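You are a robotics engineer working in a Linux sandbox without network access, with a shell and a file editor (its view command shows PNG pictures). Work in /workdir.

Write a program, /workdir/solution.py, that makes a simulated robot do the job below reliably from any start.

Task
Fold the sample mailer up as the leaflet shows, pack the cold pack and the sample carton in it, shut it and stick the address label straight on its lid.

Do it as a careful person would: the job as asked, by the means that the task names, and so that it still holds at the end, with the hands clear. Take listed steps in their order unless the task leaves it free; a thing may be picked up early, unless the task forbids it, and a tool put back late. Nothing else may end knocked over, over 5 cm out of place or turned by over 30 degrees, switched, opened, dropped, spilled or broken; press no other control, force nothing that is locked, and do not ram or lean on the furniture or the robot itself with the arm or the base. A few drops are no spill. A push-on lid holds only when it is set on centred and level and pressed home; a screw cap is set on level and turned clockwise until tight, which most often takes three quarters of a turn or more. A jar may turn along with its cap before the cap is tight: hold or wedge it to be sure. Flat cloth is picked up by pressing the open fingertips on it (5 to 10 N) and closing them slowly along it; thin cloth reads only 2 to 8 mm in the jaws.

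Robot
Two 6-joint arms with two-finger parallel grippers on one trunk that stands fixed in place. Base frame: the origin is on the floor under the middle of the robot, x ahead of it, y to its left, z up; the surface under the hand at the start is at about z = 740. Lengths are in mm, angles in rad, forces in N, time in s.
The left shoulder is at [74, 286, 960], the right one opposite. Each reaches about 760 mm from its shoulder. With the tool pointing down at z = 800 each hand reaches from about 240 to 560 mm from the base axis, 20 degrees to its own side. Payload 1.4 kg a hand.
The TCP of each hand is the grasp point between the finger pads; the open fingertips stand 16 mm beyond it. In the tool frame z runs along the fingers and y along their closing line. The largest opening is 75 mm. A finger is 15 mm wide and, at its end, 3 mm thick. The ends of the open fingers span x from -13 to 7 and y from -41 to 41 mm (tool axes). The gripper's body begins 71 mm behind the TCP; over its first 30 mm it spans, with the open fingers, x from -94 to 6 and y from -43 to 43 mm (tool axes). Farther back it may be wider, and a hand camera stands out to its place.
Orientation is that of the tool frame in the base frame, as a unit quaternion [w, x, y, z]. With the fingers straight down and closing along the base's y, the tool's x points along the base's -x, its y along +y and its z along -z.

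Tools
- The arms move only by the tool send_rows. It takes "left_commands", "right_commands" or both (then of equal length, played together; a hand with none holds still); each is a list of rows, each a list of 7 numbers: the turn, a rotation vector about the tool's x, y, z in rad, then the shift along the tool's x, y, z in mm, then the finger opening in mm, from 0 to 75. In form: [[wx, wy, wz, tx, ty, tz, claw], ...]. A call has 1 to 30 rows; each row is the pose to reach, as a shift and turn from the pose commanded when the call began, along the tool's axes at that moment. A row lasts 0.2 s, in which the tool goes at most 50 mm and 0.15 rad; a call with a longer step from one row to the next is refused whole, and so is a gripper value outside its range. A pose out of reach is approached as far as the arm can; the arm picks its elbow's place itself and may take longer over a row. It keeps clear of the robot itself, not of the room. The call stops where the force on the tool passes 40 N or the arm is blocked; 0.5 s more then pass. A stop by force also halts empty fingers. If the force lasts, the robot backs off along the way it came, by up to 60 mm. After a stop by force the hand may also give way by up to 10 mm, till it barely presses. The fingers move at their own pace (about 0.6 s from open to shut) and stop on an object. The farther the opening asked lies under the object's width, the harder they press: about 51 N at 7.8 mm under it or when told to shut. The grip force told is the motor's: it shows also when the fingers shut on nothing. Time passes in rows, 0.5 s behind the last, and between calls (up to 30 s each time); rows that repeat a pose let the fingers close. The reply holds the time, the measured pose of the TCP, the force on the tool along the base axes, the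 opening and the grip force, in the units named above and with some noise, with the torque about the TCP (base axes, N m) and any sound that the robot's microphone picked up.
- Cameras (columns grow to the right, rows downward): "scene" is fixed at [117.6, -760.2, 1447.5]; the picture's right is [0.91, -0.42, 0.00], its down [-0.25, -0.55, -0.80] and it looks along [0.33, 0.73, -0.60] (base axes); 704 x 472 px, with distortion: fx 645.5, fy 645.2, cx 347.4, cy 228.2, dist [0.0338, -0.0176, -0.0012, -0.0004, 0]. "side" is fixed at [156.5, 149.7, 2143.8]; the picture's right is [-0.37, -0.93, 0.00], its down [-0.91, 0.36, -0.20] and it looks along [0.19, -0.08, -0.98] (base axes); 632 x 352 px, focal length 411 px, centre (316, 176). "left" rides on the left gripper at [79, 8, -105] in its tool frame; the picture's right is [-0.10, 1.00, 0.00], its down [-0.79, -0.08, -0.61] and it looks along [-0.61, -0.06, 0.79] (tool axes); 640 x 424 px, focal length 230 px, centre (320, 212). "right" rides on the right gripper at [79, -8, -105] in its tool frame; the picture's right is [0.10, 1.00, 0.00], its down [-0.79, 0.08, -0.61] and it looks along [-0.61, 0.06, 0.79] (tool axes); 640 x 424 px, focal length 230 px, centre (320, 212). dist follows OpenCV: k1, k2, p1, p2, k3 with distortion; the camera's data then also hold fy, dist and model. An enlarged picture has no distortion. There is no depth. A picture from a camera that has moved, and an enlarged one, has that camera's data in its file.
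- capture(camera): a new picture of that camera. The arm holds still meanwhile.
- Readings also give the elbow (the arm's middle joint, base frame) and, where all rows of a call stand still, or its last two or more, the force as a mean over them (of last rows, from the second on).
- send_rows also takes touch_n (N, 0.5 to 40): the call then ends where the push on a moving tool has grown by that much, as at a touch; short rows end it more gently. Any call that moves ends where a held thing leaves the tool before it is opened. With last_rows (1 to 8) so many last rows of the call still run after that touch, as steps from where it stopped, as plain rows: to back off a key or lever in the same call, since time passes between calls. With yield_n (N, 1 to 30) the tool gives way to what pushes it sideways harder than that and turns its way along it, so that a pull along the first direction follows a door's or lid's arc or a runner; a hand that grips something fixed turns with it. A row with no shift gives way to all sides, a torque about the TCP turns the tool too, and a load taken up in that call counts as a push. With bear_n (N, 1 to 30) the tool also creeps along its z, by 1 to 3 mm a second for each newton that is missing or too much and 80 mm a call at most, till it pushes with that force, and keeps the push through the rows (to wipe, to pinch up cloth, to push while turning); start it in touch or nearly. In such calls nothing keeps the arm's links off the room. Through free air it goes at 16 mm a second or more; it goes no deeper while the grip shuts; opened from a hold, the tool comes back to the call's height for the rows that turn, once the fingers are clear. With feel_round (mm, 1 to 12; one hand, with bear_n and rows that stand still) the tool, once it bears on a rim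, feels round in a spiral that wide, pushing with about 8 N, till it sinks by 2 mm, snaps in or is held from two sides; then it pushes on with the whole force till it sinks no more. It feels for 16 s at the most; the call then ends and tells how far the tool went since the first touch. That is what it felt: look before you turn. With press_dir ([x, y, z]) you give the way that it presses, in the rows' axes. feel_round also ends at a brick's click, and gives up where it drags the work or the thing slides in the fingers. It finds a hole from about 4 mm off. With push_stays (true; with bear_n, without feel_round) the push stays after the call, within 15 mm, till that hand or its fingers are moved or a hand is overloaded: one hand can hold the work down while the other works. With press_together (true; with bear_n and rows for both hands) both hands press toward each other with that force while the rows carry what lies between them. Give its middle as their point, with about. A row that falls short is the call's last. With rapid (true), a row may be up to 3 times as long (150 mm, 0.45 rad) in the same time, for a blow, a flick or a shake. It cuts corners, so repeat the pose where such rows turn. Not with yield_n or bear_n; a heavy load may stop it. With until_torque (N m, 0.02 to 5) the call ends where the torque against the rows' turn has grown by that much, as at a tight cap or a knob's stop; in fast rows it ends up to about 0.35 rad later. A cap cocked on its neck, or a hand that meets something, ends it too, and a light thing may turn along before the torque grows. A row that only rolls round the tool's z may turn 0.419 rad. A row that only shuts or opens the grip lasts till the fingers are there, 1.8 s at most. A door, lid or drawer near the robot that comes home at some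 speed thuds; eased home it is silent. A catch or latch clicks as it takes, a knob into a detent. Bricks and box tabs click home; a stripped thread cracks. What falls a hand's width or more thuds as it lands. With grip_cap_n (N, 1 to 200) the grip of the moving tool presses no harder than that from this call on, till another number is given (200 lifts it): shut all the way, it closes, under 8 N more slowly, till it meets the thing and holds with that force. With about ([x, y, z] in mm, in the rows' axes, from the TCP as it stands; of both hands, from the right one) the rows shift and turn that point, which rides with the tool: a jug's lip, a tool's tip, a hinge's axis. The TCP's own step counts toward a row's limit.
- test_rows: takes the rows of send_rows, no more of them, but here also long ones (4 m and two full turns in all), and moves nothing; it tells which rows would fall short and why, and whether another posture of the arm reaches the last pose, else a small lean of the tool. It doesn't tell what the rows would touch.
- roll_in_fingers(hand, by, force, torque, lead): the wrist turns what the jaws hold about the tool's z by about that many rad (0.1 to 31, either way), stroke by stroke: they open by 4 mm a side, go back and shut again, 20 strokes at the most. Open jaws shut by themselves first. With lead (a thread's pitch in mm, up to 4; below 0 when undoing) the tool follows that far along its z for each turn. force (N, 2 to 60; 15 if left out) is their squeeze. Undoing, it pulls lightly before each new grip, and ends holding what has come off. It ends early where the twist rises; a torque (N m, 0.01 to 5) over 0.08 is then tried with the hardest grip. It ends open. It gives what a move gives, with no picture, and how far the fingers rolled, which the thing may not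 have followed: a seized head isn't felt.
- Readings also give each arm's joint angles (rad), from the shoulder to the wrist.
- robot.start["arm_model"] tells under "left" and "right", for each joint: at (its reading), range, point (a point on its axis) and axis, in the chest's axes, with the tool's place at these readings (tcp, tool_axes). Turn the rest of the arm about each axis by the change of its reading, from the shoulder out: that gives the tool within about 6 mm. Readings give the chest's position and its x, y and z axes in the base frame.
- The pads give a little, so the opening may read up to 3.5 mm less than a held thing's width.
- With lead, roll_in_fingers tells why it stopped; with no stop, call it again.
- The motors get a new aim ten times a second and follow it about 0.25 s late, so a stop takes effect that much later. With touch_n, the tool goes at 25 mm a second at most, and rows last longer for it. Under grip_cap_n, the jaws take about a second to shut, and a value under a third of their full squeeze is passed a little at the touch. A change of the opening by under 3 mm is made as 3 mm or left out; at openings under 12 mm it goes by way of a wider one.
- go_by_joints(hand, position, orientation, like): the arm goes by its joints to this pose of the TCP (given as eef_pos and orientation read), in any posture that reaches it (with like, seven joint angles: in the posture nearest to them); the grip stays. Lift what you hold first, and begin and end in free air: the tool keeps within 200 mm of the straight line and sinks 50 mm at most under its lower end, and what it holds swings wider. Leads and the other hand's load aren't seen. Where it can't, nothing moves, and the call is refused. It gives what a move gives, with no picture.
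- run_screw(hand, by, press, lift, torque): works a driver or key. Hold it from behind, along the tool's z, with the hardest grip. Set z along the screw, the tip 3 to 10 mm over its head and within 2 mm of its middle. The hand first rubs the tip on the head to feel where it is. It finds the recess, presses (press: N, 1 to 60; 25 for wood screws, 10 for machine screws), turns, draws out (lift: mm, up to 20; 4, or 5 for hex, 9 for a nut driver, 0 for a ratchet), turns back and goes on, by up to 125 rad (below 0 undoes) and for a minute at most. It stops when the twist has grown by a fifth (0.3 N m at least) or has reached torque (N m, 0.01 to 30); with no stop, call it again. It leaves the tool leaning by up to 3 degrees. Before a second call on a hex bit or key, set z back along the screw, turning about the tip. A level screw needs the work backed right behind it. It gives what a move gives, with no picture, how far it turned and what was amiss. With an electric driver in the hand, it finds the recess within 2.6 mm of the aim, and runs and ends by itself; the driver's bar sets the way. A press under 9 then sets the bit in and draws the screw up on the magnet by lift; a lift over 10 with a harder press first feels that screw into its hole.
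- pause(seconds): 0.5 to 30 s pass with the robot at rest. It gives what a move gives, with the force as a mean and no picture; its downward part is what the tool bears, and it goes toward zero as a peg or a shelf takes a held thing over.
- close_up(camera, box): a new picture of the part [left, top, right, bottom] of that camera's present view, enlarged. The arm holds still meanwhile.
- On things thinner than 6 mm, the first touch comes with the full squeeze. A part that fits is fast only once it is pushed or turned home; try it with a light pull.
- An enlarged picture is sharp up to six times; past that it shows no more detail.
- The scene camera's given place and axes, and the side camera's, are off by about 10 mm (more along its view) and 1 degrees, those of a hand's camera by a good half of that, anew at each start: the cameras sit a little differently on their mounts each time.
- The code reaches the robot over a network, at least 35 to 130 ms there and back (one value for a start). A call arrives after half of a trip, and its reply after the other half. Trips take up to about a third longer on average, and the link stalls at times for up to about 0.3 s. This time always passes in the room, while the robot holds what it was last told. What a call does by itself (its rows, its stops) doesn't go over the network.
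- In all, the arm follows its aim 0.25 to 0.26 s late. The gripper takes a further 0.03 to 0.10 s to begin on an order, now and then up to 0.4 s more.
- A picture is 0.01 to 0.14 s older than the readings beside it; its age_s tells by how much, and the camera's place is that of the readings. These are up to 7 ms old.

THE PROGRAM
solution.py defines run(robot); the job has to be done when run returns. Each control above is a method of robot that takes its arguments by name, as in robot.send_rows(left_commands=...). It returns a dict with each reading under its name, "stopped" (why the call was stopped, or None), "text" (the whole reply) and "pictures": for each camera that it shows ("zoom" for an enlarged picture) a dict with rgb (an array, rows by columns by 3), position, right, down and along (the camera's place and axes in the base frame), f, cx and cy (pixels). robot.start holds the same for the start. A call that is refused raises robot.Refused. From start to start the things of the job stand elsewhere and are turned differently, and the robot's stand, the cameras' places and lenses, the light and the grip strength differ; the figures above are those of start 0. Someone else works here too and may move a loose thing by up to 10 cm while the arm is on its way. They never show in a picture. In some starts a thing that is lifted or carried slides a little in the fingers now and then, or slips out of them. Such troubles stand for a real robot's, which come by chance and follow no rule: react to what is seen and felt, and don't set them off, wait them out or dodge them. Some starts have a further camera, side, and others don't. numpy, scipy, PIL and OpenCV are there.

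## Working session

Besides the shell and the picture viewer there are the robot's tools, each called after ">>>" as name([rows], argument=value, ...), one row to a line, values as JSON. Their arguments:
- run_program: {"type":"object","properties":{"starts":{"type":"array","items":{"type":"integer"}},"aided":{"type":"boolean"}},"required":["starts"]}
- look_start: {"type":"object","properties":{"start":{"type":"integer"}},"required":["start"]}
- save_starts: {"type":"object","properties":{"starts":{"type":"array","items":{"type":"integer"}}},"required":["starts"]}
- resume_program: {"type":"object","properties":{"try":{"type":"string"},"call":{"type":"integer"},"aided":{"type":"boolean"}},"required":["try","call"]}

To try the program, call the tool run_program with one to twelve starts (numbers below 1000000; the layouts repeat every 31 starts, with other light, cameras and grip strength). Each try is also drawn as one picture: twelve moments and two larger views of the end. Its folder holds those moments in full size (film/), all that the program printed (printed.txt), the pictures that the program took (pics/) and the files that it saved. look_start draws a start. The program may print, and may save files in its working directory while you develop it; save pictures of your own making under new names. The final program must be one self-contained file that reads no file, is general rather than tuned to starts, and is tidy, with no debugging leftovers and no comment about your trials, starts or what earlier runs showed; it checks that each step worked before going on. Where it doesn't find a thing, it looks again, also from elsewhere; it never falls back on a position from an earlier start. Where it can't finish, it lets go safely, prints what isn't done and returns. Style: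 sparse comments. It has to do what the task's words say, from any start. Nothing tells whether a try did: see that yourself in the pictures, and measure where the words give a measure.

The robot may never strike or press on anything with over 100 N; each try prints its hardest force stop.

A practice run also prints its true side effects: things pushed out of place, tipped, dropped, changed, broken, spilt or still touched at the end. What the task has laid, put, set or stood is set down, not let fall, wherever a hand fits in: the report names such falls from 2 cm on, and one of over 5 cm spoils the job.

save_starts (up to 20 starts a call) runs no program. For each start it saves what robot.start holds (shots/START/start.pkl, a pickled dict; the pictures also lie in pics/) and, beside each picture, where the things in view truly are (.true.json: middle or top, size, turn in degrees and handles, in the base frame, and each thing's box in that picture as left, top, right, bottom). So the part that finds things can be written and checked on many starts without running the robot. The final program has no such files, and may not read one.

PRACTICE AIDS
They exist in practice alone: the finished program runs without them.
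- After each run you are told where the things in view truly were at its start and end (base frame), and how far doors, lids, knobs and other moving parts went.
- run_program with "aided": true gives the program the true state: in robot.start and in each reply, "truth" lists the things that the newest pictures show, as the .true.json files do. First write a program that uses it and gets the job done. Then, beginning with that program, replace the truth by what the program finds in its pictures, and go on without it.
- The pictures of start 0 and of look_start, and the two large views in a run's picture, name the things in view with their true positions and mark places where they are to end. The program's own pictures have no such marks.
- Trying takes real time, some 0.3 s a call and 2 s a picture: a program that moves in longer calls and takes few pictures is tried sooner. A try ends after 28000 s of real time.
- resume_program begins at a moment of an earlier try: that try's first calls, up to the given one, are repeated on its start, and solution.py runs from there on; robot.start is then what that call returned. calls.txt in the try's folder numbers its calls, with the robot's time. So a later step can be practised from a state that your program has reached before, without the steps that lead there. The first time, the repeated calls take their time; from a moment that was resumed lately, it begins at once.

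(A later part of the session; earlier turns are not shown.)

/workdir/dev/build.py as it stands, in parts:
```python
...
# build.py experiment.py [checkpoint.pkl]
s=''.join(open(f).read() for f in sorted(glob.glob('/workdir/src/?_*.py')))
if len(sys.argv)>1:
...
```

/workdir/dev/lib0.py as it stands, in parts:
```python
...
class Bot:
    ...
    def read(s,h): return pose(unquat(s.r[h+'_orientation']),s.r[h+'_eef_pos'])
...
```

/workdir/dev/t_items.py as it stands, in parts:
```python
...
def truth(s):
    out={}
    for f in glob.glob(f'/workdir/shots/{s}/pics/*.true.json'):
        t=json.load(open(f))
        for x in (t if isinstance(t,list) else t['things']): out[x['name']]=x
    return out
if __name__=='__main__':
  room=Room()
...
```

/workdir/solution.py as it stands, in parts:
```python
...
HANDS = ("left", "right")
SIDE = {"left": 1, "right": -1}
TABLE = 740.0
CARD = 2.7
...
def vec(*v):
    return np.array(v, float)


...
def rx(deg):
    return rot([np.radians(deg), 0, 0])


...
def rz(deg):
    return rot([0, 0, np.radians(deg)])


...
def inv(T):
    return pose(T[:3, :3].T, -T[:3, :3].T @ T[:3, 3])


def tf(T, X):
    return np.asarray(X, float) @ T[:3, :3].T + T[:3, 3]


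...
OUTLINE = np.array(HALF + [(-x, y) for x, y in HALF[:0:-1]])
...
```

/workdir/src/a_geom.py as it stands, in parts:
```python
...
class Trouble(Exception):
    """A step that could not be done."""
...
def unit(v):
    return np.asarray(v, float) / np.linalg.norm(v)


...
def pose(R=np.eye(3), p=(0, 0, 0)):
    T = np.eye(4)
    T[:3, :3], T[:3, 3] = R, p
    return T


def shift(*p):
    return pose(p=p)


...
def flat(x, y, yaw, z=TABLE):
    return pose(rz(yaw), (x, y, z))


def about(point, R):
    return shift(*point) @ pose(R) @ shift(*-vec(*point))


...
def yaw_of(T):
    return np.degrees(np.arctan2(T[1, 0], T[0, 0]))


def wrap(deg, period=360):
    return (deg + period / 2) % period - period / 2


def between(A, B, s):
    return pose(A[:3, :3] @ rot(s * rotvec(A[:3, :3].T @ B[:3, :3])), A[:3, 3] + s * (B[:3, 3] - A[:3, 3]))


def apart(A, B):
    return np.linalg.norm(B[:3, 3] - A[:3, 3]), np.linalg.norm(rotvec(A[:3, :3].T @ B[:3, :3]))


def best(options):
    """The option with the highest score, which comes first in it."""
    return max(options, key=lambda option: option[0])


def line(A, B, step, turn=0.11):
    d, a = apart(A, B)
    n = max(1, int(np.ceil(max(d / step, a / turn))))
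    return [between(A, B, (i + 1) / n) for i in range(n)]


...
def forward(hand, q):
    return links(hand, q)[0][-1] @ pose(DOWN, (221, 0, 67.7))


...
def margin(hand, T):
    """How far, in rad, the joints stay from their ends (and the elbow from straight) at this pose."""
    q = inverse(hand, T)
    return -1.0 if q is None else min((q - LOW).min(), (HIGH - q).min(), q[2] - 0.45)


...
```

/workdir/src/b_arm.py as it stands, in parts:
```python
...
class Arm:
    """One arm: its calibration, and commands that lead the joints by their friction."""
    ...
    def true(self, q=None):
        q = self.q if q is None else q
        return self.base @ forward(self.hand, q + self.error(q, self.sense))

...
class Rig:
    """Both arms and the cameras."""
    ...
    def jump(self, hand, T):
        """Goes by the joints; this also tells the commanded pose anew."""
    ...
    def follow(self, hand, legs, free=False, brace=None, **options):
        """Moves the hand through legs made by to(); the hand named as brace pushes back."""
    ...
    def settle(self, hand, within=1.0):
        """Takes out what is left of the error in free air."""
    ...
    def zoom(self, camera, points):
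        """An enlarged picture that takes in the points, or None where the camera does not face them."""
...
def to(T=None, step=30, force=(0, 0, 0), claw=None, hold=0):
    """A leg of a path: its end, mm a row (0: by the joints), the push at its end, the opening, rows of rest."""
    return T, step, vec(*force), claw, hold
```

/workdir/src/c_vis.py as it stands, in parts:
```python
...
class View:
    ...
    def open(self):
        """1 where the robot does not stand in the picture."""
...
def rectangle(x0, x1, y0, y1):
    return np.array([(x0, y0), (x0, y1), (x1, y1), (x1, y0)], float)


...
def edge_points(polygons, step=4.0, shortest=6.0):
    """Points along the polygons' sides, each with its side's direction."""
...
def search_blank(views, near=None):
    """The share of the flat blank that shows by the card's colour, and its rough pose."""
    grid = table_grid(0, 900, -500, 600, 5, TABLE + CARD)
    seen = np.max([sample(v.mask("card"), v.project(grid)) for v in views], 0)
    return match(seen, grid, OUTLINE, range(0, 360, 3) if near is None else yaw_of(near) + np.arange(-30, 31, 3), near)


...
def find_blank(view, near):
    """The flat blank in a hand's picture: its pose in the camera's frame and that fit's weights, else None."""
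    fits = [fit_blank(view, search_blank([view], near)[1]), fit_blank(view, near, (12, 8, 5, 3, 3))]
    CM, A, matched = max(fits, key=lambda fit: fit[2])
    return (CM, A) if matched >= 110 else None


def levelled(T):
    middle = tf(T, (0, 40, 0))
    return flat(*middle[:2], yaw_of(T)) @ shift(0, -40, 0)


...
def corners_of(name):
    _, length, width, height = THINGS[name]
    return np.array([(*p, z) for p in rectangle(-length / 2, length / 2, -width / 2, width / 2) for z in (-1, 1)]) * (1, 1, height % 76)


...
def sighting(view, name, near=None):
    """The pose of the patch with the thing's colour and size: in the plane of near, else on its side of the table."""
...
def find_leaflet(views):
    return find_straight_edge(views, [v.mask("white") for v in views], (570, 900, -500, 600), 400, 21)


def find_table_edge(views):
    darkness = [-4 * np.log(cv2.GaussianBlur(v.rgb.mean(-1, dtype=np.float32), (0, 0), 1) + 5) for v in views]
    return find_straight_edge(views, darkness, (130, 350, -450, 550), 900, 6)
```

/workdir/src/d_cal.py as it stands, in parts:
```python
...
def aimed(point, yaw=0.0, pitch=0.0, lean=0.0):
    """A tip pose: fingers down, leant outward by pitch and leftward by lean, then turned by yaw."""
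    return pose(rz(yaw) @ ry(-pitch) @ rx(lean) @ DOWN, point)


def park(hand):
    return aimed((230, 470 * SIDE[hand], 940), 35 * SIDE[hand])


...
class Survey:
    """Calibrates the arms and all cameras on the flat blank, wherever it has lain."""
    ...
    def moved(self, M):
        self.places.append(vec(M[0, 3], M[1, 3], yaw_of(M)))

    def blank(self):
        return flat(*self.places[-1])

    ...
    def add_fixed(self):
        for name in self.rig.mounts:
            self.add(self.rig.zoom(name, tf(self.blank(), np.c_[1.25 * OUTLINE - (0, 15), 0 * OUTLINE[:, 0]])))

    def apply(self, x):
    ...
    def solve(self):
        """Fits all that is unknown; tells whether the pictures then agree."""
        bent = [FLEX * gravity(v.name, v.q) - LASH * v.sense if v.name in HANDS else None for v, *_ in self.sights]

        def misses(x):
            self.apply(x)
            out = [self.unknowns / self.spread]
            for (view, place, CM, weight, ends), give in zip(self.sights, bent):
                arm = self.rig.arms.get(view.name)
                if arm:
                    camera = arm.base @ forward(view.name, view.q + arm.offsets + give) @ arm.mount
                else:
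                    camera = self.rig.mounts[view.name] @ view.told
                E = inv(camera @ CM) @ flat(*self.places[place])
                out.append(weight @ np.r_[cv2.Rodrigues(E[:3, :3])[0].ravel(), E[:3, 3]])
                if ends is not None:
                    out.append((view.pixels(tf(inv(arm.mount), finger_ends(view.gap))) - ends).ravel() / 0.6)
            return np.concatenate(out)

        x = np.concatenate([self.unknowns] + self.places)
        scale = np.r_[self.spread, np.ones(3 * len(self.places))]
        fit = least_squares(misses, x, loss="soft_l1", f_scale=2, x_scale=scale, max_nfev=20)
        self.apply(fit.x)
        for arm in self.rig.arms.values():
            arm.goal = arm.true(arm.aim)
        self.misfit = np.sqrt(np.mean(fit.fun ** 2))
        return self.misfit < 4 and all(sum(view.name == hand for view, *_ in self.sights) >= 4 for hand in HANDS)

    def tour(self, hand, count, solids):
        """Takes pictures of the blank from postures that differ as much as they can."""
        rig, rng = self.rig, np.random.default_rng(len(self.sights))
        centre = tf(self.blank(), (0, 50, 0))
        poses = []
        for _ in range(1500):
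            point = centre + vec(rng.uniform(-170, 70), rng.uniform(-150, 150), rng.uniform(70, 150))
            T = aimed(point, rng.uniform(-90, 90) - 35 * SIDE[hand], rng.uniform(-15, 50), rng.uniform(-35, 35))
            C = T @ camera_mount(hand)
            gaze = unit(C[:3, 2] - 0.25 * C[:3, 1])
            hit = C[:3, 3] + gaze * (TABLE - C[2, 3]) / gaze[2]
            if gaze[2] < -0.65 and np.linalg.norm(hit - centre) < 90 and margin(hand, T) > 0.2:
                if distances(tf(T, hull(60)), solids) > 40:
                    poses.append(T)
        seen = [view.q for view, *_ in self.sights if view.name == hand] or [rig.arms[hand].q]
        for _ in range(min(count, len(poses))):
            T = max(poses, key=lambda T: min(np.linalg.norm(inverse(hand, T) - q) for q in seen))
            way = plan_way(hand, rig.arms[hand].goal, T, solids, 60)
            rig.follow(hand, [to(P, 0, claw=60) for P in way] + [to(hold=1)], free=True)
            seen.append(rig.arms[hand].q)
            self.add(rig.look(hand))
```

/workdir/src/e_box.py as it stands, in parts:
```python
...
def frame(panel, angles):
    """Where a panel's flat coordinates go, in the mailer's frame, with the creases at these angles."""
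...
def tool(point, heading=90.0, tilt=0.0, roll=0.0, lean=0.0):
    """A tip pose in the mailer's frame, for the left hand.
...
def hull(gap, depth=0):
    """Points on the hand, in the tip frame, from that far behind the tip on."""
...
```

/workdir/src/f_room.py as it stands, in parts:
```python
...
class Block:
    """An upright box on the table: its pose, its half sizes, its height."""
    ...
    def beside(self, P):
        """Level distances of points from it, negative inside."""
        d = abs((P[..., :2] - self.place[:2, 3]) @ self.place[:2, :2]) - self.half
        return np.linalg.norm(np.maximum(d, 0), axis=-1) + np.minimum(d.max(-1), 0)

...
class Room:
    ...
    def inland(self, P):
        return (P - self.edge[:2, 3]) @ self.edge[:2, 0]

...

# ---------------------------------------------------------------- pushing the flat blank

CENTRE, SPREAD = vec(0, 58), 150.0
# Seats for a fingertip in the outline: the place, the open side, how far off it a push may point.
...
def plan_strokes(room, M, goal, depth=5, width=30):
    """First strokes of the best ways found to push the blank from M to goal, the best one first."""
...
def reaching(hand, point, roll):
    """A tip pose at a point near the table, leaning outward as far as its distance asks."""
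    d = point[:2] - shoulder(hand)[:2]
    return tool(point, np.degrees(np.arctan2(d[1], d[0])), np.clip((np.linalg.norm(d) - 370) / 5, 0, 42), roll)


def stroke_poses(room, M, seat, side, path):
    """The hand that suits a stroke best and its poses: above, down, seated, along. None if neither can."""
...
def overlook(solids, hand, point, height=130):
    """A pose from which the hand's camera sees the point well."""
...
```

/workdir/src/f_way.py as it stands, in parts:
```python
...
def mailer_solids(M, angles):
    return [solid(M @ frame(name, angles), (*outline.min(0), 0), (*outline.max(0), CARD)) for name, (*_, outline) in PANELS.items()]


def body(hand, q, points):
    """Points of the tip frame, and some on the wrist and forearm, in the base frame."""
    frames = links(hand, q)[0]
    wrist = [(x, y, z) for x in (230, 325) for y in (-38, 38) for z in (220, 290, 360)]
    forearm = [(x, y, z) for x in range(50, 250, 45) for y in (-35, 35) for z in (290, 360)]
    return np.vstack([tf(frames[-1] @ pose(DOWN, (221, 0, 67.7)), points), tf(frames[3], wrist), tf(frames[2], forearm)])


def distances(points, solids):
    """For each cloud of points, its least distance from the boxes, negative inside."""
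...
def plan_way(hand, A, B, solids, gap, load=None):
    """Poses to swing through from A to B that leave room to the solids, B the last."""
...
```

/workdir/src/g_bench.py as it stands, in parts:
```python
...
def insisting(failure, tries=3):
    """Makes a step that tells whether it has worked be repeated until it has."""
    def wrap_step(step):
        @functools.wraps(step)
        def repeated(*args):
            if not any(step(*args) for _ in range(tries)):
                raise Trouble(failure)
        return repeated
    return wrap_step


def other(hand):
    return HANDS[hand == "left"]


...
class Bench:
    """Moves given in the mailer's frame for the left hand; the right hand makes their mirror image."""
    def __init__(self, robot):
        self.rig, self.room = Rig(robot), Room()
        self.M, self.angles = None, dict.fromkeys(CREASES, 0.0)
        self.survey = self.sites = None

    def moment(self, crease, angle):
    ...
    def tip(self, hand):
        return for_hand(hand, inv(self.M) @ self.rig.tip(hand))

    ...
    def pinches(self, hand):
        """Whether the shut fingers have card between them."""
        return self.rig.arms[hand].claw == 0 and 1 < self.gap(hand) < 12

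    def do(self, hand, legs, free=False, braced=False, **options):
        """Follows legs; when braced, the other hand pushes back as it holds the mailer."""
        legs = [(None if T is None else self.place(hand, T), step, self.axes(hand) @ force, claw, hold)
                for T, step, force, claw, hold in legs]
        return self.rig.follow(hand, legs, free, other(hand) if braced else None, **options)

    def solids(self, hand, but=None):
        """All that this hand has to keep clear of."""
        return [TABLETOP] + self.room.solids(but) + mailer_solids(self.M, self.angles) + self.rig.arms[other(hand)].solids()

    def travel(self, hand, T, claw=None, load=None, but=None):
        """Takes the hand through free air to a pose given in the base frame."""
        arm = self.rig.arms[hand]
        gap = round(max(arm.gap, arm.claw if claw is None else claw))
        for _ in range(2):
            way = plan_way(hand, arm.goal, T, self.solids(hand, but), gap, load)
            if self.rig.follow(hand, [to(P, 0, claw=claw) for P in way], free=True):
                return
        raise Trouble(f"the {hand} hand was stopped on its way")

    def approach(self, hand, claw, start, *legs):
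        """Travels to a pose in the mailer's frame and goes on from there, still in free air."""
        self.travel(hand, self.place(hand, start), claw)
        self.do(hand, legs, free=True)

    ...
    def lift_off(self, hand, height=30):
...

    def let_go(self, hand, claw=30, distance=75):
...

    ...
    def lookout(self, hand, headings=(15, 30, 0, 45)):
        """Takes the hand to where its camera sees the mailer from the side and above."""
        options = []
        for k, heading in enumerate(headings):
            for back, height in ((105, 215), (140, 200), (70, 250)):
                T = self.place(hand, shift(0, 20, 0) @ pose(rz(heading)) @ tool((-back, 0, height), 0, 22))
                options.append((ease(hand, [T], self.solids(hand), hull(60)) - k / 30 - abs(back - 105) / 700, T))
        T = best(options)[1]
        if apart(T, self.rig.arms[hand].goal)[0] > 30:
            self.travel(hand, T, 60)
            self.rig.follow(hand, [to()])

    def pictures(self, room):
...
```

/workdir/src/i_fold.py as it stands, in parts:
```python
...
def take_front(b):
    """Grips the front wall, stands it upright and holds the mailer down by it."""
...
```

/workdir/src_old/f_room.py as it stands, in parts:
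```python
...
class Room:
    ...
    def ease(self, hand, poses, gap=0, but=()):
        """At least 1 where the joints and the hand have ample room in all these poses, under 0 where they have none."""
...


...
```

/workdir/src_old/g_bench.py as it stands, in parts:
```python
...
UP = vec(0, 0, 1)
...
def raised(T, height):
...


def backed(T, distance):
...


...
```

```bash
cd /workdir; cat > src/h_setup.py <<'E'


# ---------------------------------------------------------------- making ready

LABEL, GOODS = "address label", ("cold pack", "sample carton")


def calibrate(b, count):
    """Measures arms and cameras on the blank where it lies; tells whether it has lain still meanwhile."""
    b.survey.moved(b.M)
    b.survey.add_fixed()
    for hand in HANDS:
        b.survey.tour(hand, count, b.solids(hand))
        b.travel(hand, park(hand))
    b.survey.add_fixed()
    if not b.survey.solve():
        return False
    b.M = b.survey.blank()
    return True


def views_of_table(b):
    views = [b.rig.look(name) for name in b.rig.mounts]
    for hand in HANDS:
        b.travel(hand, aimed((300, 130 * SIDE[hand], 910), -75 * SIDE[hand], 10), 60)
        views.append(b.rig.look(hand))
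        b.travel(hand, park(hand))
    return views


@insisting("the flat mailer could not be found")
def find_mailer(b):
    b.M = search_blank(b.rig.lenses.values() if b.M is None else views_of_table(b))[1]
    return calibrate(b, 6)


def note(b, name, T):
    _, length, width, height = THINGS[name]
    place = flat(*T[:2, 3], wrap(yaw_of(T) + 90, 180) - 90)
    b.things[name] = raised(place, height)
    if name == LABEL:
        b.room.blocks["feeder"] = Block(place @ shift(0, 61, 0), (60, 59), height)
    else:
        b.room.blocks[name] = Block(place, (length / 2, width / 2), 2 * height)


def find(b, name, views=()):
    """Finds a loose thing from close by: where it was last seen, else anywhere on its side of the table."""
    hand = "right" if name == LABEL else "left"
    hints = [T[:2, 3] for T in (b.things.get(name), *(sighting(view, name) for view in views)) if T is not None]
    for place in hints + [vec(x, y * SIDE[hand]) for y in (330, 500, 160, 0) for x in (400, 560)]:
        for _ in range(3):
            b.travel(hand, overlook(b.solids(hand), hand, vec(*place, TABLE + THINGS[name][3]), 110), 60)
            T = sighting(b.rig.look(hand), name)
            if T is None:
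                break
            if np.linalg.norm(T[:2, 3] - place) < 45:
                return note(b, name, T)
            place = T[:2, 3]
    raise Trouble(f"the {name} could not be found")


def survey_room(b):
    for hand in HANDS:
        b.rig.jump(hand, park(hand))
    find_mailer(b)
    views = views_of_table(b)
    clear, edge = find_leaflet(views)
    if clear > 0.15:
        b.room.blocks["leaflet"] = Block(edge @ shift(150, 0, 0), (150, 240), 260)
    clear, edge = find_table_edge(views)
    if clear > 0.1:
        b.room.edge = edge
    find(b, LABEL, views)
    b.travel("right", park("right"))
    for name in GOODS:
        find(b, name, views)
    b.sites = choose_sites(b.room)


def in_the_way(b, block):
    """How far a low block reaches into what the left hand and the blank sweep over."""
    return max(-block.beside(tf(site, ring(zone))).min() + 1000 * encloses(zone, tf(inv(site), block.place[:3, 3])) for site, zone in zip(b.sites, LOW_ZONES))


def grasp(b, T, solids):
    """How easy the better grasp of a thing at T is, and the thing's pose turned to suit it."""
    turned = [T @ pose(rz(flip)) for flip in (0, 180)]
    return best((ease("left", [P @ GRIP, raised(P @ GRIP, 60)], solids, hull(75, 24)), P) for P in turned)


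def free_spot(b, name):
    """The best place to slide a thing to, in a straight line: out of the way and easy to grasp."""
    T, block = b.things[name], b.room.blocks[name]
    outline = ring(rectangle(-block.half[0], block.half[0], -block.half[1], block.half[1]))
    others = [other_block for other_name, other_block in b.room.blocks.items() if other_name != name]
    widest = max(520, *(b.things[good][1, 3] for good in GOODS))
    options = []
    for x in range(280, 640, 20):
        for y in np.arange(widest, 200, -20):
            move = shift(x - T[0, 3], y - T[1, 3], 0)
            way = np.array([tf(between(block.place, move @ block.place, s), outline) for s in np.linspace(0.1, 1, 10)])
            room = [min(25, other_block.beside(way).min()) + min(40, other_block.beside(way[-1]).min()) for other_block in others]
            if b.room.inland(way[-1, :, :2]).min() > 15 and not encloses(OUTLINE, tf(inv(b.M), way.reshape(-1, 3))):
                easy = min(0.6, grasp(b, move @ T, b.room.solids(name))[0])
                crowding = max(0, 15 + in_the_way(b, Block(move @ block.place, block.half, 0)))
                options.append((200 * easy + 2 * min(room) - 3 * crowding - np.linalg.norm(move[:3, 3]) / 8, move))
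    return best(options)[1] if options else np.eye(4)


def slide(b, name, move):
    """Slides a thing over the table with the fingertips on its top."""
    top = b.things[name][:3, 3] + THINGS[name][3] * UP
    poses = [reaching("left", top + s * move[:3, 3], 0) for s in np.linspace(0, 1, 5)]
    drag = 2.5 * unit(move[:3, 3])
    b.travel("left", raised(poses[0], 45), 0)
    b.rig.follow("left", [to(raised(poses[0], 10), 15)], free=True)
    b.rig.follow("left", [to(poses[0], 4), to(force=-5 * UP, hold=1), *[to(P, 8, drag - 5 * UP) for P in poses[1:]],
                          to(force=-2 * UP), to(), to(raised(poses[-1], 40), 15)])
    note(b, name, move @ b.things[name])
    find(b, name)


def well_placed(b, name):
    return in_the_way(b, b.room.blocks[name]) < 0 and grasp(b, b.things[name], b.room.solids(name))[0] > 0.25


def clear_goods(b):
    """Slides the goods out of the way of the folding, and to where the hand can take them."""
    for name in 3 * sorted(GOODS, key=lambda good: -b.things[good][1, 3]):
        if not well_placed(b, name):
            move = free_spot(b, name)
            if np.linalg.norm(move[:3, 3]) > 12:
                slide(b, name, move)


@insisting("the flat mailer was lost from sight")
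def locate_blank(b, hand):
    b.travel(hand, overlook(b.solids(hand), hand, tf(b.M, (0, 30, 0))), 60)
    view = b.rig.look(hand)
    found = find_blank(view, b.M)
    b.M = levelled(view.pose @ found[0]) if found else search_blank(views_of_table(b))[1]
    return found is not None


def push_blank(b):
    """Makes the first stroke of the best way to the site."""
    for seat, side, path in plan_strokes(b.room, b.M, b.sites[0]):
        hand, poses = stroke_poses(b.room, b.M, seat, side, path)
        if hand:
            break
    else:
        raise Trouble("the flat mailer cannot be pushed into place")
    b.travel(other(hand), park(other(hand)))
    b.travel(hand, poses[0], 0)
    b.rig.follow(hand, [to(raised(poses[1], 14), 20), to(poses[1], 5)], free=True)
    b.M = b.M @ flat(*path[-1, :2], np.degrees(path[-1, 2]), 0)
    pushes = [to(B, 9, 1.6 * unit((B - A)[:3, 3]) - 3.5 * UP) for A, B in zip(poses[1:], poses[2:])]
    clear = shift(*8 * b.M[:3, :2] @ side) @ poses[-1]
    b.rig.follow(hand, [to(force=-3.5 * UP), *pushes, to(force=pushes[-1][2]), to(clear, 8), to(raised(clear, 60), 20)])
    locate_blank(b, hand)


def on_site(b, within):
    distance, turn = apart(b.M, b.sites[0])
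    return distance < within and 160 * turn < within


@insisting("the flat mailer does not come into place", 4)
def place_blank(b):
    clear_goods(b)
    locate_blank(b, "left")
    for _ in range(12):
        if not on_site(b, 10):
            push_blank(b)
    for name in GOODS:
        find(b, name)
    clear_goods(b)
    b.travel("left", park("left"))
    return on_site(b, 16) and calibrate(b, 2) and on_site(b, 20)
E
cat > src/j_pack.py <<'E'


# ---------------------------------------------------------------- packing

def sight_near(b, camera, name, near):
    view = b.rig.zoom(camera, tf(near, 1.9 * corners_of(name)))
    return view and sighting(view, name, near)


def holds(b, name):
    return abs(b.gap("left") - THINGS[name][2] + 1) < 5


def pick(b, name):
    """Takes a thing by its long sides; gives its pose in the tip frame, or None where that has failed."""
    find(b, name)
    easy, T = grasp(b, b.things[name], b.solids("left", name))
    if easy < 0:
        slide(b, name, free_spot(b, name))
        return None
    b.travel("left", raised(T @ GRIP, 40), 75)
    b.rig.settle("left")
    seen = sight_near(b, "left", name, T)
    if seen is None or np.linalg.norm((seen - T)[:3, 3]) > 15:
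        return None
    T = T @ flat(*(inv(T) @ seen)[:2, 3], wrap(yaw_of(inv(T) @ seen), 180), 0)
    b.rig.follow("left", [to(T @ GRIP, 8, hold=1)], free=True)
    b.rig.settle("left")
    b.rig.follow("left", [to(claw=0, hold=7)], grip_cap_n=8)
    if holds(b, name):
        del b.room.blocks[name]
        return inv(GRIP)
    b.rig.follow("left", [to(claw=75, hold=3), to(raised(T @ GRIP, 50), 12)])
    return None


def lying_inside(b, name):
    """The thing's pose in the mailer's frame if it lies on the floor, clear of where the lid's flaps go, else None."""
    b.travel("left", b.M @ tool((0, -15, 130), 90, 22), 75)
    seen = sight_near(b, "left", name, b.M @ shift(0, 0, CARD + THINGS[name][3]))
    if seen is None:
        return None
    note(b, name, seen)
    x, y, _ = tf(inv(b.M) @ seen, corners_of(name)).T
    return inv(b.M) @ seen if abs(x).max() < 74 and -53 < y.min() and y.max() < 62 else None


@insisting("a thing could not be packed", 5)
def pack(b, name, x):
    """Lays a thing along the mailer's depth, against the back wall."""
    held = pick(b, name)
    if held is None:
        return False

    def over(y, z):
        return flat(x, y, 90, CARD + THINGS[name][3] + z) @ inv(held)

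    b.rig.follow("left", [to(raised(b.rig.arms["left"].goal, 12), 6)], free=True)
    if b.carry("left", b.M @ over(-2, 84), tf(held, corners_of(name))) and holds(b, name):
        seen = sight_near(b, "left", name, b.rig.tip("left") @ held)
        if seen is not None:
            held = held @ shift((inv(b.rig.tip("left") @ held) @ seen)[0, 3], 0, 0)
        if b.do("left", [to(over(0, 60), 10), to(over(2, 24), 10)], free=True):
            b.rig.settle("left")
            b.do("left", [to(over(2, 0), 4), to(force=-3 * UP), to(over(7, 0), 3, -2 * UP, hold=1), to()])
        b.do("left", [to(claw=THINGS[name][2] + 5, hold=3), to(over(4, 34), 8), to(over(-10, 94), 20)], grip_cap_n=200)
    b.look(["left"])
    return lying_inside(b, name) is not None


def pack_goods(b):
    pack(b, "cold pack", 30)
    pack(b, "sample carton", -33)
E
cat > src/l_label.py <<'E'


# ---------------------------------------------------------------- the label

LABEL_PLACE = shift(15, 0, 65.5)


def label_grip(heading):
    """The right hand's pose in the frame of the label that it holds by the near edge."""
    return tool((0, -13, 0), heading, 90, -90)


def peeling(heading, slope):
    """The right hand's pose for taking the label, in the frame of the label on its feeder."""
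    return shift(0, -8, 0) @ pose(rx(-slope)) @ tool((0, 0, 0), heading, 90, -90)


def tilted_label(slope, height=0):
    """The label's pose in the mailer's frame, with its far edge over its place on the lid."""
    return raised(LABEL_PLACE, height) @ about((0, 22, 0), rx(-slope))


def plan_label(b, M):
    """How easily the label goes from its feeder to the lid at M, the grip's heading and the slopes at both ends."""
    solids, options = [BEAM, TABLETOP] + mailer_solids(M, b.angles), []
    for heading in range(80, 161, 10):
        taking = best((ease("right", [backed(b.things[LABEL] @ peeling(heading, slope), d) for d in (0, 50)], solids, hull(40, 48))
                       - abs(slope - 30) / 200, slope) for slope in range(15, 51, 5))
        laying = best((ease("right", [shift(*M[:3, :3] @ (0, 0, z)) @ M @ shift(x, 0, 0) @ tilted_label(slope) @ label_grip(heading)
                                      for x, z in ((0, 30), (0, 0), (0, -6))], solids, hull(12, 48)) - abs(slope - 31) / 200, slope) for slope in (28, 31, 34))
        options.append((min(taking[0], laying[0]) - abs(heading - 115) / 500, heading, taking[1], laying[1]))
    return best(options)


def turn_mailer(b):
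    """Turns the shut mailer counterclockwise by a push on the front of its left wall."""
    start = tool((-108, -42, 35), 0, 35)
    b.approach("left", 0, raised(backed(start, 30), 20), to(start, 10))
    b.do("left", [to(shift(55, 4, 0) @ start, 5, (2, 0, 0), hold=1), to(start, 12), to(raised(backed(start, 30), 40), 20)])
    b.M = b.M @ about((20, 20, 0), rz(20))
    b.look(HANDS)


def peel_label(b, heading, slope):
    """Takes the label off its feeder by the free edge."""
    T = b.things[LABEL]
    b.travel("right", backed(T @ peeling(heading, slope), 45), 40)
    b.rig.settle("right")
    seen = sight_near(b, "right", LABEL, T)
    if seen is not None and apart(seen, T)[0] < 15:
        note(b, LABEL, seen)
    T = b.things[LABEL]
    b.rig.follow("right", [to(T @ peeling(heading, slope), 8, hold=1)], free=True)
    b.rig.settle("right", 0.6)
    b.rig.follow("right", [to(claw=20, hold=1), to(claw=0, hold=6)], grip_cap_n=10)
    b.rig.follow("right", [to(T @ shift(0, -back, up) @ peeling(heading, slope), step) for back, up, step in ((3, 8, 3), (10, 25, 5), (20, 50, 8))])


def label_seen(b, expected):
    """The label's pose in the frame of the one expected, as the left hand's camera sees it, else None."""
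    for headings in ((15, 30, 0, 45), (-30, -15, -45)):
        b.lookout("left", headings)
        seen = sight_near(b, "left", LABEL, expected)
        if seen is not None:
            return flat(*(inv(expected) @ seen)[:2, 3], wrap(yaw_of(inv(expected) @ seen), 180), 0)
    return None


def pinning(b, point):
    """The left hand's pose with its open fingertips on the lid, to the left and right of a point."""
    poses = [tool(point, 0, 0, roll, lean) for roll in (90, -90) for lean in (0, -10, -20, -30)]
    solids = b.solids("left")
    return best((ease("left", [b.M @ T, b.M @ raised(T, 40)], solids, hull(44, 40)) - k / 200, T) for k, T in enumerate(poses))[1]


@insisting("the label did not come onto the lid")
def lay_label(b):
    find(b, LABEL)
    _, heading, taking, laying = plan_label(b, b.M)
    peel_label(b, heading, taking)
    grip = label_grip(heading)
    if not b.carry("right", b.M @ tilted_label(laying, 30) @ grip, tf(inv(grip), corners_of(LABEL))):
        return False
    b.rig.follow("right", [to(b.M @ tilted_label(laying, 10) @ grip, 8, hold=1)], free=True)
    b.rig.settle("right")
    off = label_seen(b, b.rig.tip("right") @ inv(grip))
    if off is None:
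        b.rig.follow("right", [to(b.M @ tilted_label(laying, 50) @ grip, 12, claw=40)], grip_cap_n=200)
        return False
    touching = b.M @ tilted_label(laying) @ inv(off) @ grip
    b.rig.follow("right", [to(raised(touching, 7), 3, hold=1)])
    b.rig.settle("right")
    b.rig.follow("right", [to(touching, 2), to(force=-UP, hold=1)])
    opened, away = shift(*6 * tilted_label(laying)[:3, 2] @ b.M[:3, :3].T) @ touching, -b.M[:3, 1]
    lowered = shift(*5 * away - 11 * UP) @ opened
    b.rig.follow("right", [to(opened, 3, claw=12, hold=3), to(lowered, 2, -UP, hold=2)], grip_cap_n=200)
    pin = pinning(b, tf(LABEL_PLACE, (0, 12, 1)))
    b.approach("left", 44, raised(pin, 40), to(raised(pin, 8), 8))
    b.rig.settle("left")
    b.do("left", [to(pin, 2), to(force=-4 * UP, hold=1), to(force=-8 * UP, hold=2)])
    b.rig.follow("right", [to(shift(*30 * away) @ lowered, 2, hold=1), to(shift(*36 * away + 40 * UP) @ lowered, 8)])
    b.lift_off("left", 40)
    return True


def stick_label(b):
    for _ in range(3):
        if plan_label(b, b.M)[0] < 0.4:
            turn_mailer(b)
    lay_label(b)
    b.travel("right", park("right"))
    for y, claw in ((0, 0), (-12, 64), (12, 64)):
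        T = pinning(b, tf(LABEL_PLACE, (0, y, 0)))
        b.do("left", [to(raised(T, 25), 15, claw=claw, hold=3), to(raised(T, 8), 8), to(T, 3), to(force=-8 * UP, hold=2)])
        b.lift_off("left", 25)
    b.look(["left"])
    off = label_seen(b, b.M @ LABEL_PLACE)
    if off is None or abs(yaw_of(off)) > 6:
        raise Trouble("the label does not lie straight on the lid")
E
cat > src/m_run.py <<'E'


# ---------------------------------------------------------------- the job

STEPS = [
    ("finding the things", survey_room),
    ("laying the blank out", place_blank),
    ("raising the front and back walls", raise_walls),
    ("folding the ears in", fold_ears),
    ("rolling the side walls in", roll_sides),
    ("packing", pack_goods),
    ("folding the lid's flaps", fold_flaps),
    ("shutting the lid", shut_lid),
    ("sticking the label on", stick_label),
]


def withdraw(b):
    """Lets go of what the hands hold and takes them clear."""
    for hand in HANDS:
        if b.rig.arms[hand].force.any() or b.pinches(hand):
            b.let_go(hand, 40, 60)
    for hand in HANDS:
        b.travel(hand, park(hand), 75)


def run(robot):
    b, todo = Bench(robot), list(STEPS)
    try:
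        while todo:
            todo[0][1](b)
            todo.pop(0)
    except (Trouble, robot.Refused) as trouble:
        print(f"Stopped: {trouble}. Not done: {'; '.join(name for name, _ in todo)}.")
    try:
        withdraw(b)
    except (Trouble, robot.Refused) as trouble:
        print(f"The hands are not parked: {trouble}.")
E
python - <<'E'
p='/workdir/src/g_bench.py';s=open(p).read()
s=s.replace('''        self.survey = self.sites = None
''','''        self.survey, self.things, self.sites = Survey(self.rig), {}, None
''')
old=s[s.index('    def travel('):s.index('    def approach(')]
new='''    def carry(self, hand, T, load=None, claw=None):
        """Takes the hand through free air to a pose given in the base frame; tells whether it has got there."""
        arm = self.rig.arms[hand]
        gap = round(max(arm.gap, claw or 0))
        way = plan_way(hand, arm.goal, T, self.solids(hand), gap, load)
        return self.rig.follow(hand, [to(P, 0, claw=claw) for P in way] + [to()], free=True)

    def travel(self, hand, T, claw=None):
        there = max(apart(T, self.rig.arms[hand].goal)) < 0.01 and claw in (None, self.rig.arms[hand].claw)
        if not (there or self.carry(hand, T, claw=claw) or self.carry(hand, T, claw=claw)):
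            raise Trouble(f"the {hand} hand was stopped on its way")

'''
s=s.replace(old,new)
s=s.replace('''            self.travel(hand, T, 60)
            self.rig.follow(hand, [to()])
''','''            self.travel(hand, T, 60)
''')
s=s.replace("return [TABLETOP] + self.room.solids(but) + mailer_solids(self.M, self.angles) + self.rig.arms[other(hand)].solids()",
"return [TABLETOP] + self.room.solids(but) + mailer_solids(self.M, self.angles) + self.rig.arms[other(hand)].solids()")
open(p,'w').write(s)
p='/workdir/src/d_cal.py';s=open(p).read()
old=s[s.index("        self.apply(fit.x)\n"):s.index("    def tour(")]
new='''        agreed = np.mean(fit.fun ** 2) < 16 and all(sum(view.name == hand for view, *_ in self.sights) >= 4 for hand in HANDS)
        self.apply(fit.x if agreed else x)
        if not agreed:
            self.sights = [sight for sight in self.sights if sight[1] < len(self.places) - 1]
            self.places.pop()
        for arm in self.rig.arms.values():
            arm.goal = arm.true(arm.aim)
        return agreed

'''
s=s.replace(old,new).replace("Fits all that is unknown; tells whether the pictures then agree.","Fits all that is unknown. Where the pictures do not agree, those of the last place are dropped.")
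open(p,'w').write(s)
p='/workdir/src/f_room.py';s=open(p).read()
s=s.replace('''

# ---------------------------------------------------------------- pushing''','''

def ring(polygon):
    """Points all round a polygon, at height 0."""
    return np.pad(np.vstack([edge_points([polygon], 10)[0], polygon]), ((0, 0), (0, 1)))


def encloses(polygon, points):
    return any(cv2.pointPolygonTest(np.float32(polygon), (x, y), False) > 0 for x, y, _ in np.reshape(points, (-1, 3)))


LOW_ZONES = [rectangle(-300, 0, -130, 300)] * 2
GRIP = tool((3, 0, -6), 0, 29)


def choose_sites(room):
    return flat(385, 20, -90), flat(385, 90, -90)


# ---------------------------------------------------------------- pushing''')
open(p,'w').write(s)
E
cat > dev/dry.py <<'E'
"""Plays the steps against a kinematic stand-in: joint margins, table, beam, other hand; footprints in the mailer's frame."""
import sys,os,pickle,glob,numpy as np
G={'__name__':'sol'};exec(compile(''.join(open(f).read() for f in sorted(glob.glob('/workdir/src/?_*.py'))).replace("if not any(step(*args) for _ in range(tries)):","if step(*args) is ...:"),'src','exec'),G)
globals().update({k:v for k,v in G.items() if not k.startswith('__')})
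np.set_printoptions(precision=1,suppress=True,linewidth=200)
st=pickle.load(open('/workdir/shots/16/start.pkl','rb'))
class Fake:
    Refused=RuntimeError;start=st
AIM={};LOG=[];B=[None];TRAVEL=[0]
lead0=Arm.lead
def lead(s,T,f):
    c=lead0(s,T,f);AIM[c.tobytes()]=s.aim.copy();return c
def where():
    f=sys._getframe();L=[]
    while f:
        if f.f_code.co_filename=='src' and f.f_code.co_name not in('follow','do','sweep','repeated','<genexpr>'): L.append(f.f_code.co_name)
        f=f.f_back
    return L
def send(s,commands,**o):
    n=max(len(c) for c in commands.values());w=where()
    for i in range(n):
        for h in commands:
            arm=s.arms[h];arm.command,arm.claw=commands[h][min(i,len(commands[h])-1)];arm.gap=max(arm.claw,2.5);arm.q=AIM.get(arm.command.tobytes(),arm.command)
            if 'carry' not in w or i==n-1: LOG.append((w,h,arm.q.copy(),arm.command.copy(),arm.claw,B[0].M.copy(),s.arms[other(h)].solids()))
    s.heard='click';return True
Arm.lead=lead;Arm.band=lambda s,q:np.zeros(6);Rig.send=send;Rig.settle=lambda *a,**k:None;Arm.learn=lambda *a:None
def look(b,hands,*loose):
    for h in hands: b.lookout(h)
Bench.look=look
def bench(M0,M1,fast=True):
    b=B[0]=Bench(Fake());b.M=M0;b.sites=(M0,M1);b.room.blocks={}
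    for h in HANDS:
        a=b.rig.arms[h];a.q=a.aim=a.command=a.solve(park(h));a.goal=park(h)
    if fast: G['plan_way']=lambda h,A,B,*a:[B]
    return b
def report(lim=.15):
    worst={}
    for w,h,q,c,claw,M,oth in LOG:
        P=body(h,q,hull(round(claw),24));Pc=body(h,c,hull(round(claw),24))
        for k,v,l in(('margin',min(margin(h,forward(h,q)),margin(h,forward(h,c))+.05),lim),('beam',min(distances(P,[BEAM]),distances(Pc,[BEAM])),12),('hands',distances(P,oth),10)):
            key=('/'.join(w[:2]),h[0],k)
            if v<min(l,worst.get(key,99)): worst[key]=v
    return ' '.join(f'{a}:{h}:{k}={v:.2f}' if k=='margin' else f'{a}:{h}:{k}={v:.0f}' for (a,h,k),v in worst.items())
def fold(M0,M1):
    LOG.clear();b=bench(M0,M1)
    try:
        for f in(raise_walls,fold_ears,roll_sides,fold_flaps,shut_lid): f(b)
    except Trouble as t: print('TROUBLE',t,LOG[-1][0])
    return b
if __name__=='__main__':
    for X,Y0,Y1 in eval(sys.argv[1]):
        fold(flat(X,Y0,-90),flat(X,Y1,-90));print((X,Y0,Y1),len(LOG),report())
E
time python dev/dry.py "[(385,20,90),(350,20,60),(430,20,60),(385,100,160),(385,160,220)]"
```

```text
(385, 20, 90) 1701 hold/lever_back:r:beam=12 lever_back/raise_walls:r:beam=12 crease_back/raise_walls:r:beam=12 approach/hold:r:hands=7 lift_off/roll_sides:r:hands=7
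(350, 20, 60) 1696 approach/hold:r:beam=9 hold/crease_front:r:beam=-12 crease_front/raise_walls:r:beam=-12 crease_front/raise_walls:l:margin=0.03 hold/lever_back:r:beam=1 lever_back/raise_walls:r:beam=0 crease_back/raise_walls:r:beam=0 lift_off/raise_walls:r:beam=2 carry/travel:l:margin=0.10 carry/travel:l:beam=-6 approach/take_front:l:margin=0.11 approach/take_front:l:beam=-11 take_front/raise_walls:l:beam=-8 approach/fold_ear:r:beam=0 fold_ear/fold_ears:r:beam=7 approach/pinch_ears:r:beam=6 approach/fold_ear:l:beam=0 fold_ear/fold_ears:l:beam=6 roll_side/roll_sides:r:beam=11 let_go/roll_sides:r:beam=-2 approach/hold:r:hands=6 lift_off/roll_sides:r:hands=7
TROUBLE the left hand does not reach [522. 173. 784.] ['carry', 'travel', 'lookout', 'lift_ear', 'take_ear', 'raise_walls']
(430, 20, 60) 79 
(385, 100, 160) 1697 carry/travel:l:margin=-0.10 approach/take_ear:l:margin=0.04 crease_back/raise_walls:l:margin=-0.17 approach/take_front:l:margin=0.10 approach/fold_ear:l:margin=-0.03 approach/hold:r:hands=5 lift_off/roll_sides:r:hands=5 fold_flap/fold_flaps:l:margin=0.04 release_flap/fold_flaps:l:margin=-0.07
TROUBLE the left hand does not reach [477. 313. 784.] ['carry', 'travel', 'lookout', 'lift_ear', 'take_ear', 'raise_walls']
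(385, 160, 220) 79 
real	0m13.788s
user	0m13.613s
sys	0m0.112s
```

```bash
cd /workdir; cat > dev/t_map.py <<'E'
import sys;sys.path.insert(0,'/workdir/dev')
from dry import *
import dry
G['move_over']=lambda b,s:None
def score():
    m=(9,'');be=(99,'')
    for w,h,q,c,claw,M,oth in LOG[::2]+LOG[-1:]:
        if 'lookout' in w: continue
        v=min(margin(h,forward(h,q)),margin(h,forward(h,c))+.05)
        n=[x for x in w if x not in('carry','travel','approach','hold','lift_off','let_go')][0]+h[0]
        if v<m[0]: m=(v,n)
        if forward(h,q)[0,3]<440:
            v=distances(body(h,q,hull(round(claw),24)),[BEAM])
            if v<be[0]: be=(v,n)
    return '%5.2f %-12s %3.0f'%(m[0],m[1][:11]+m[1][-1],be[0])
def phase(fs,X,Y,init):
    LOG.clear();M=flat(X,Y,-90);b=bench(M,M);init(b)
    try:
        for f in fs: f(b)
    except Trouble as t: return '%-22s'%('  X '+LOG[-1][0][-2] if LOG else 'X')
    return score()
def up(b):
    b.angles.update(front=35,back=76);take_front(b);LOG.clear()
def box(b): b.angles.update({k:90 for k in CREASES if k not in('lid','tuck') and 'wing' not in k})
XS=(350,370,390,410,430)
for name,fs,init in (('walls',[raise_walls],lambda b:0),('ears+sides',[fold_ears,roll_sides],up),('flaps+lid',[fold_flaps,shut_lid],box)):
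    print(name,XS)
    for Y in (-60,-20,20,60,100,140,180): print('%4d'%Y,' | '.join(phase(fs,X,Y,init) for X in XS))
E
time python dev/t_map.py
```

```text
walls (350, 370, 390, 410, 430)
 -60  0.13 crease_fronl -11 |  0.20 crease_fronl   4 |  0.27 crease_fronl  23 |  0.29 lift_earll    41 |   X take_ear          
 -20  0.06 crease_fronl -11 |  0.14 crease_fronl   4 |  0.21 crease_fronl  23 |  0.29 crease_fronl  41 |  0.07 take_earll    60
  20  0.03 crease_fronl -11 |  0.10 crease_fronl   4 |  0.18 crease_fronl  23 |  0.26 crease_fronl  41 |   X take_ear          
  60  0.03 take_frontll -11 |  0.09 take_frontll   4 |  0.15 take_frontll  23 |  0.05 take_earll    41 |   X take_ear          
 100 -0.02 take_frontll -11 |  0.05 take_frontll   4 |  0.00 take_earll    23 |   X take_ear           |   X take_ear          
 140 -0.03 take_frontll -11 |   X crease_back        |   X take_ear           |   X take_ear           |   X take_ear          
 180   X lever_back         |   X take_ear           |   X take_ear           |   X take_ear           |   X take_ear          
ears+sides (350, 370, 390, 410, 430)
 -60  0.45 fold_earrr    -0 |  0.44 fold_earrr    13 |  0.36 fold_earrr    29 |  0.27 fold_earrr    46 |  0.12 fold_earrr    65
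 -20  0.48 fold_earrr    -1 |  0.57 fold_earrr    13 |  0.53 fold_earrr    29 |  0.45 fold_earrr    46 |  0.33 fold_earrr    64
  20  0.51 roll_siderr   -1 |  0.57 fold_earll    13 |  0.53 fold_earll    29 |  0.50 fold_earll    46 |  0.40 fold_earll    62
  60  0.48 fold_earll    -1 |  0.42 fold_earll    13 |  0.42 fold_earll    29 |  0.33 fold_earll    46 |  0.14 fold_earll    64
 100  0.38 fold_earll    -2 |  0.25 fold_earll    13 |  0.18 fold_earll    30 |  0.14 fold_earll    46 |   X lookout           
 140  0.21 fold_earll     1 |  0.14 fold_earll    13 | -0.02 fold_earll    29 |   X lookout            |   X lookout           
 180 -0.03 fold_earll    -2 | -0.12 fold_earll    14 |   X lookout            |   X lookout            |   X lookout           
flaps+lid (350, 370, 390, 410, 430)
 -60 -0.03 hold_lidrr    54 | -0.01 hold_lidrr    73 |   X hold               |   X hold               |   X hold              
 -20  0.26 hold_lidrr    54 |  0.21 shut_lidll    73 |  0.13 shut_lidll    88 | -0.01 shut_lidll    99 |   X hold              
  20  0.31 hold_lidrr    54 |  0.27 shut_lidll    73 |  0.21 shut_lidll    89 |  0.13 shut_lidll    99 |  0.02 shut_lidll    99
  60  0.32 release_flal  54 |  0.30 shut_lidll    73 |  0.25 shut_lidll    90 |  0.19 shut_lidll    99 |  0.12 shut_lidll    99
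 100  0.31 release_flal  55 |  0.31 release_flal  73 |  0.27 shut_lidll    91 |  0.22 shut_lidll    99 |  0.16 shut_lidll    99
 140  0.06 release_flal  55 |  0.12 release_flal  74 |  0.17 release_flal  92 |  0.19 fold_flapll   99 |  0.18 shut_lidll    99
 180 -0.17 release_flal  55 | -0.12 release_flal  74 | -0.07 fold_flapll   93 | -0.05 fold_flapll   99 | -0.03 fold_flapll   99
real	1m35.417s
user	1m34.616s
sys	0m0.111s
```

```bash
cd /workdir; cat > dev/t_foot.py <<'E'
import sys;sys.path.insert(0,'/workdir/dev')
from dry import *
import json
def truth(s):
    out={}
    for f in glob.glob(f'/workdir/shots/{s}/pics/*.true.json'):
        for x in json.load(open(f))['things']: out[x['name']]=x
    return out
def cloud():
    fold(flat(390,20,-90),flat(390,50,-90));out={}
    for w,h,q,c,claw,M,oth in LOG:
        if 'lookout' in w or 'move_over' in w: continue
        n=[x for x in w if x not in('carry','travel','approach','hold','lift_off','let_go')][0]
        P=tf(inv(M),body(h,q,hull(round(claw))));out.setdefault((w[-1],n,h),[]).append(P[P[:,2]<110])
    return {k:np.unique(np.round(np.vstack(v)/3),axis=0)*3 for k,v in out.items()}
if __name__=='__main__':
    C=cloud();pickle.dump(C,open('/workdir/tmp/cloud.pkl','wb'))
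    img=np.zeros((700,1800,3),np.uint8)
    for i,ph in enumerate((('raise_walls',),('fold_ears','roll_sides','fold_flaps','shut_lid'))):
        px=lambda P:np.int32(np.c_[P[:,0]+450+900*i,380-P[:,1]])
        for x in range(-400,401,100): cv2.line(img,(x+450+900*i,0),(x+450+900*i,700),(50,50,50));cv2.line(img,(900*i,380-x),(900*i+900,380-x),(50,50,50))
        cv2.polylines(img,[px(OUTLINE)],True,(0,160,220))
        for (s,n,h),P in C.items():
            if s in ph:
                Q=P[P[:,2]<(30 if h=='left' else 86)]
                if len(Q)>2:
                    H=cv2.convexHull(px(Q))[:,0];col=tuple(int(v) for v in np.random.default_rng(len(n)).integers(90,255,3));cv2.polylines(img,[H],True,col)
                    k=H[np.argmax(abs(H[:,0]-450-900*i)+.5*(380-H[:,1]))];cv2.putText(img,n,(int(k[0])-40,int(k[1])),0,.45,col)
    cv2.imwrite('/workdir/tmp/foot.png',img)
E
python dev/t_foot.py
```

```text
(no output)
```

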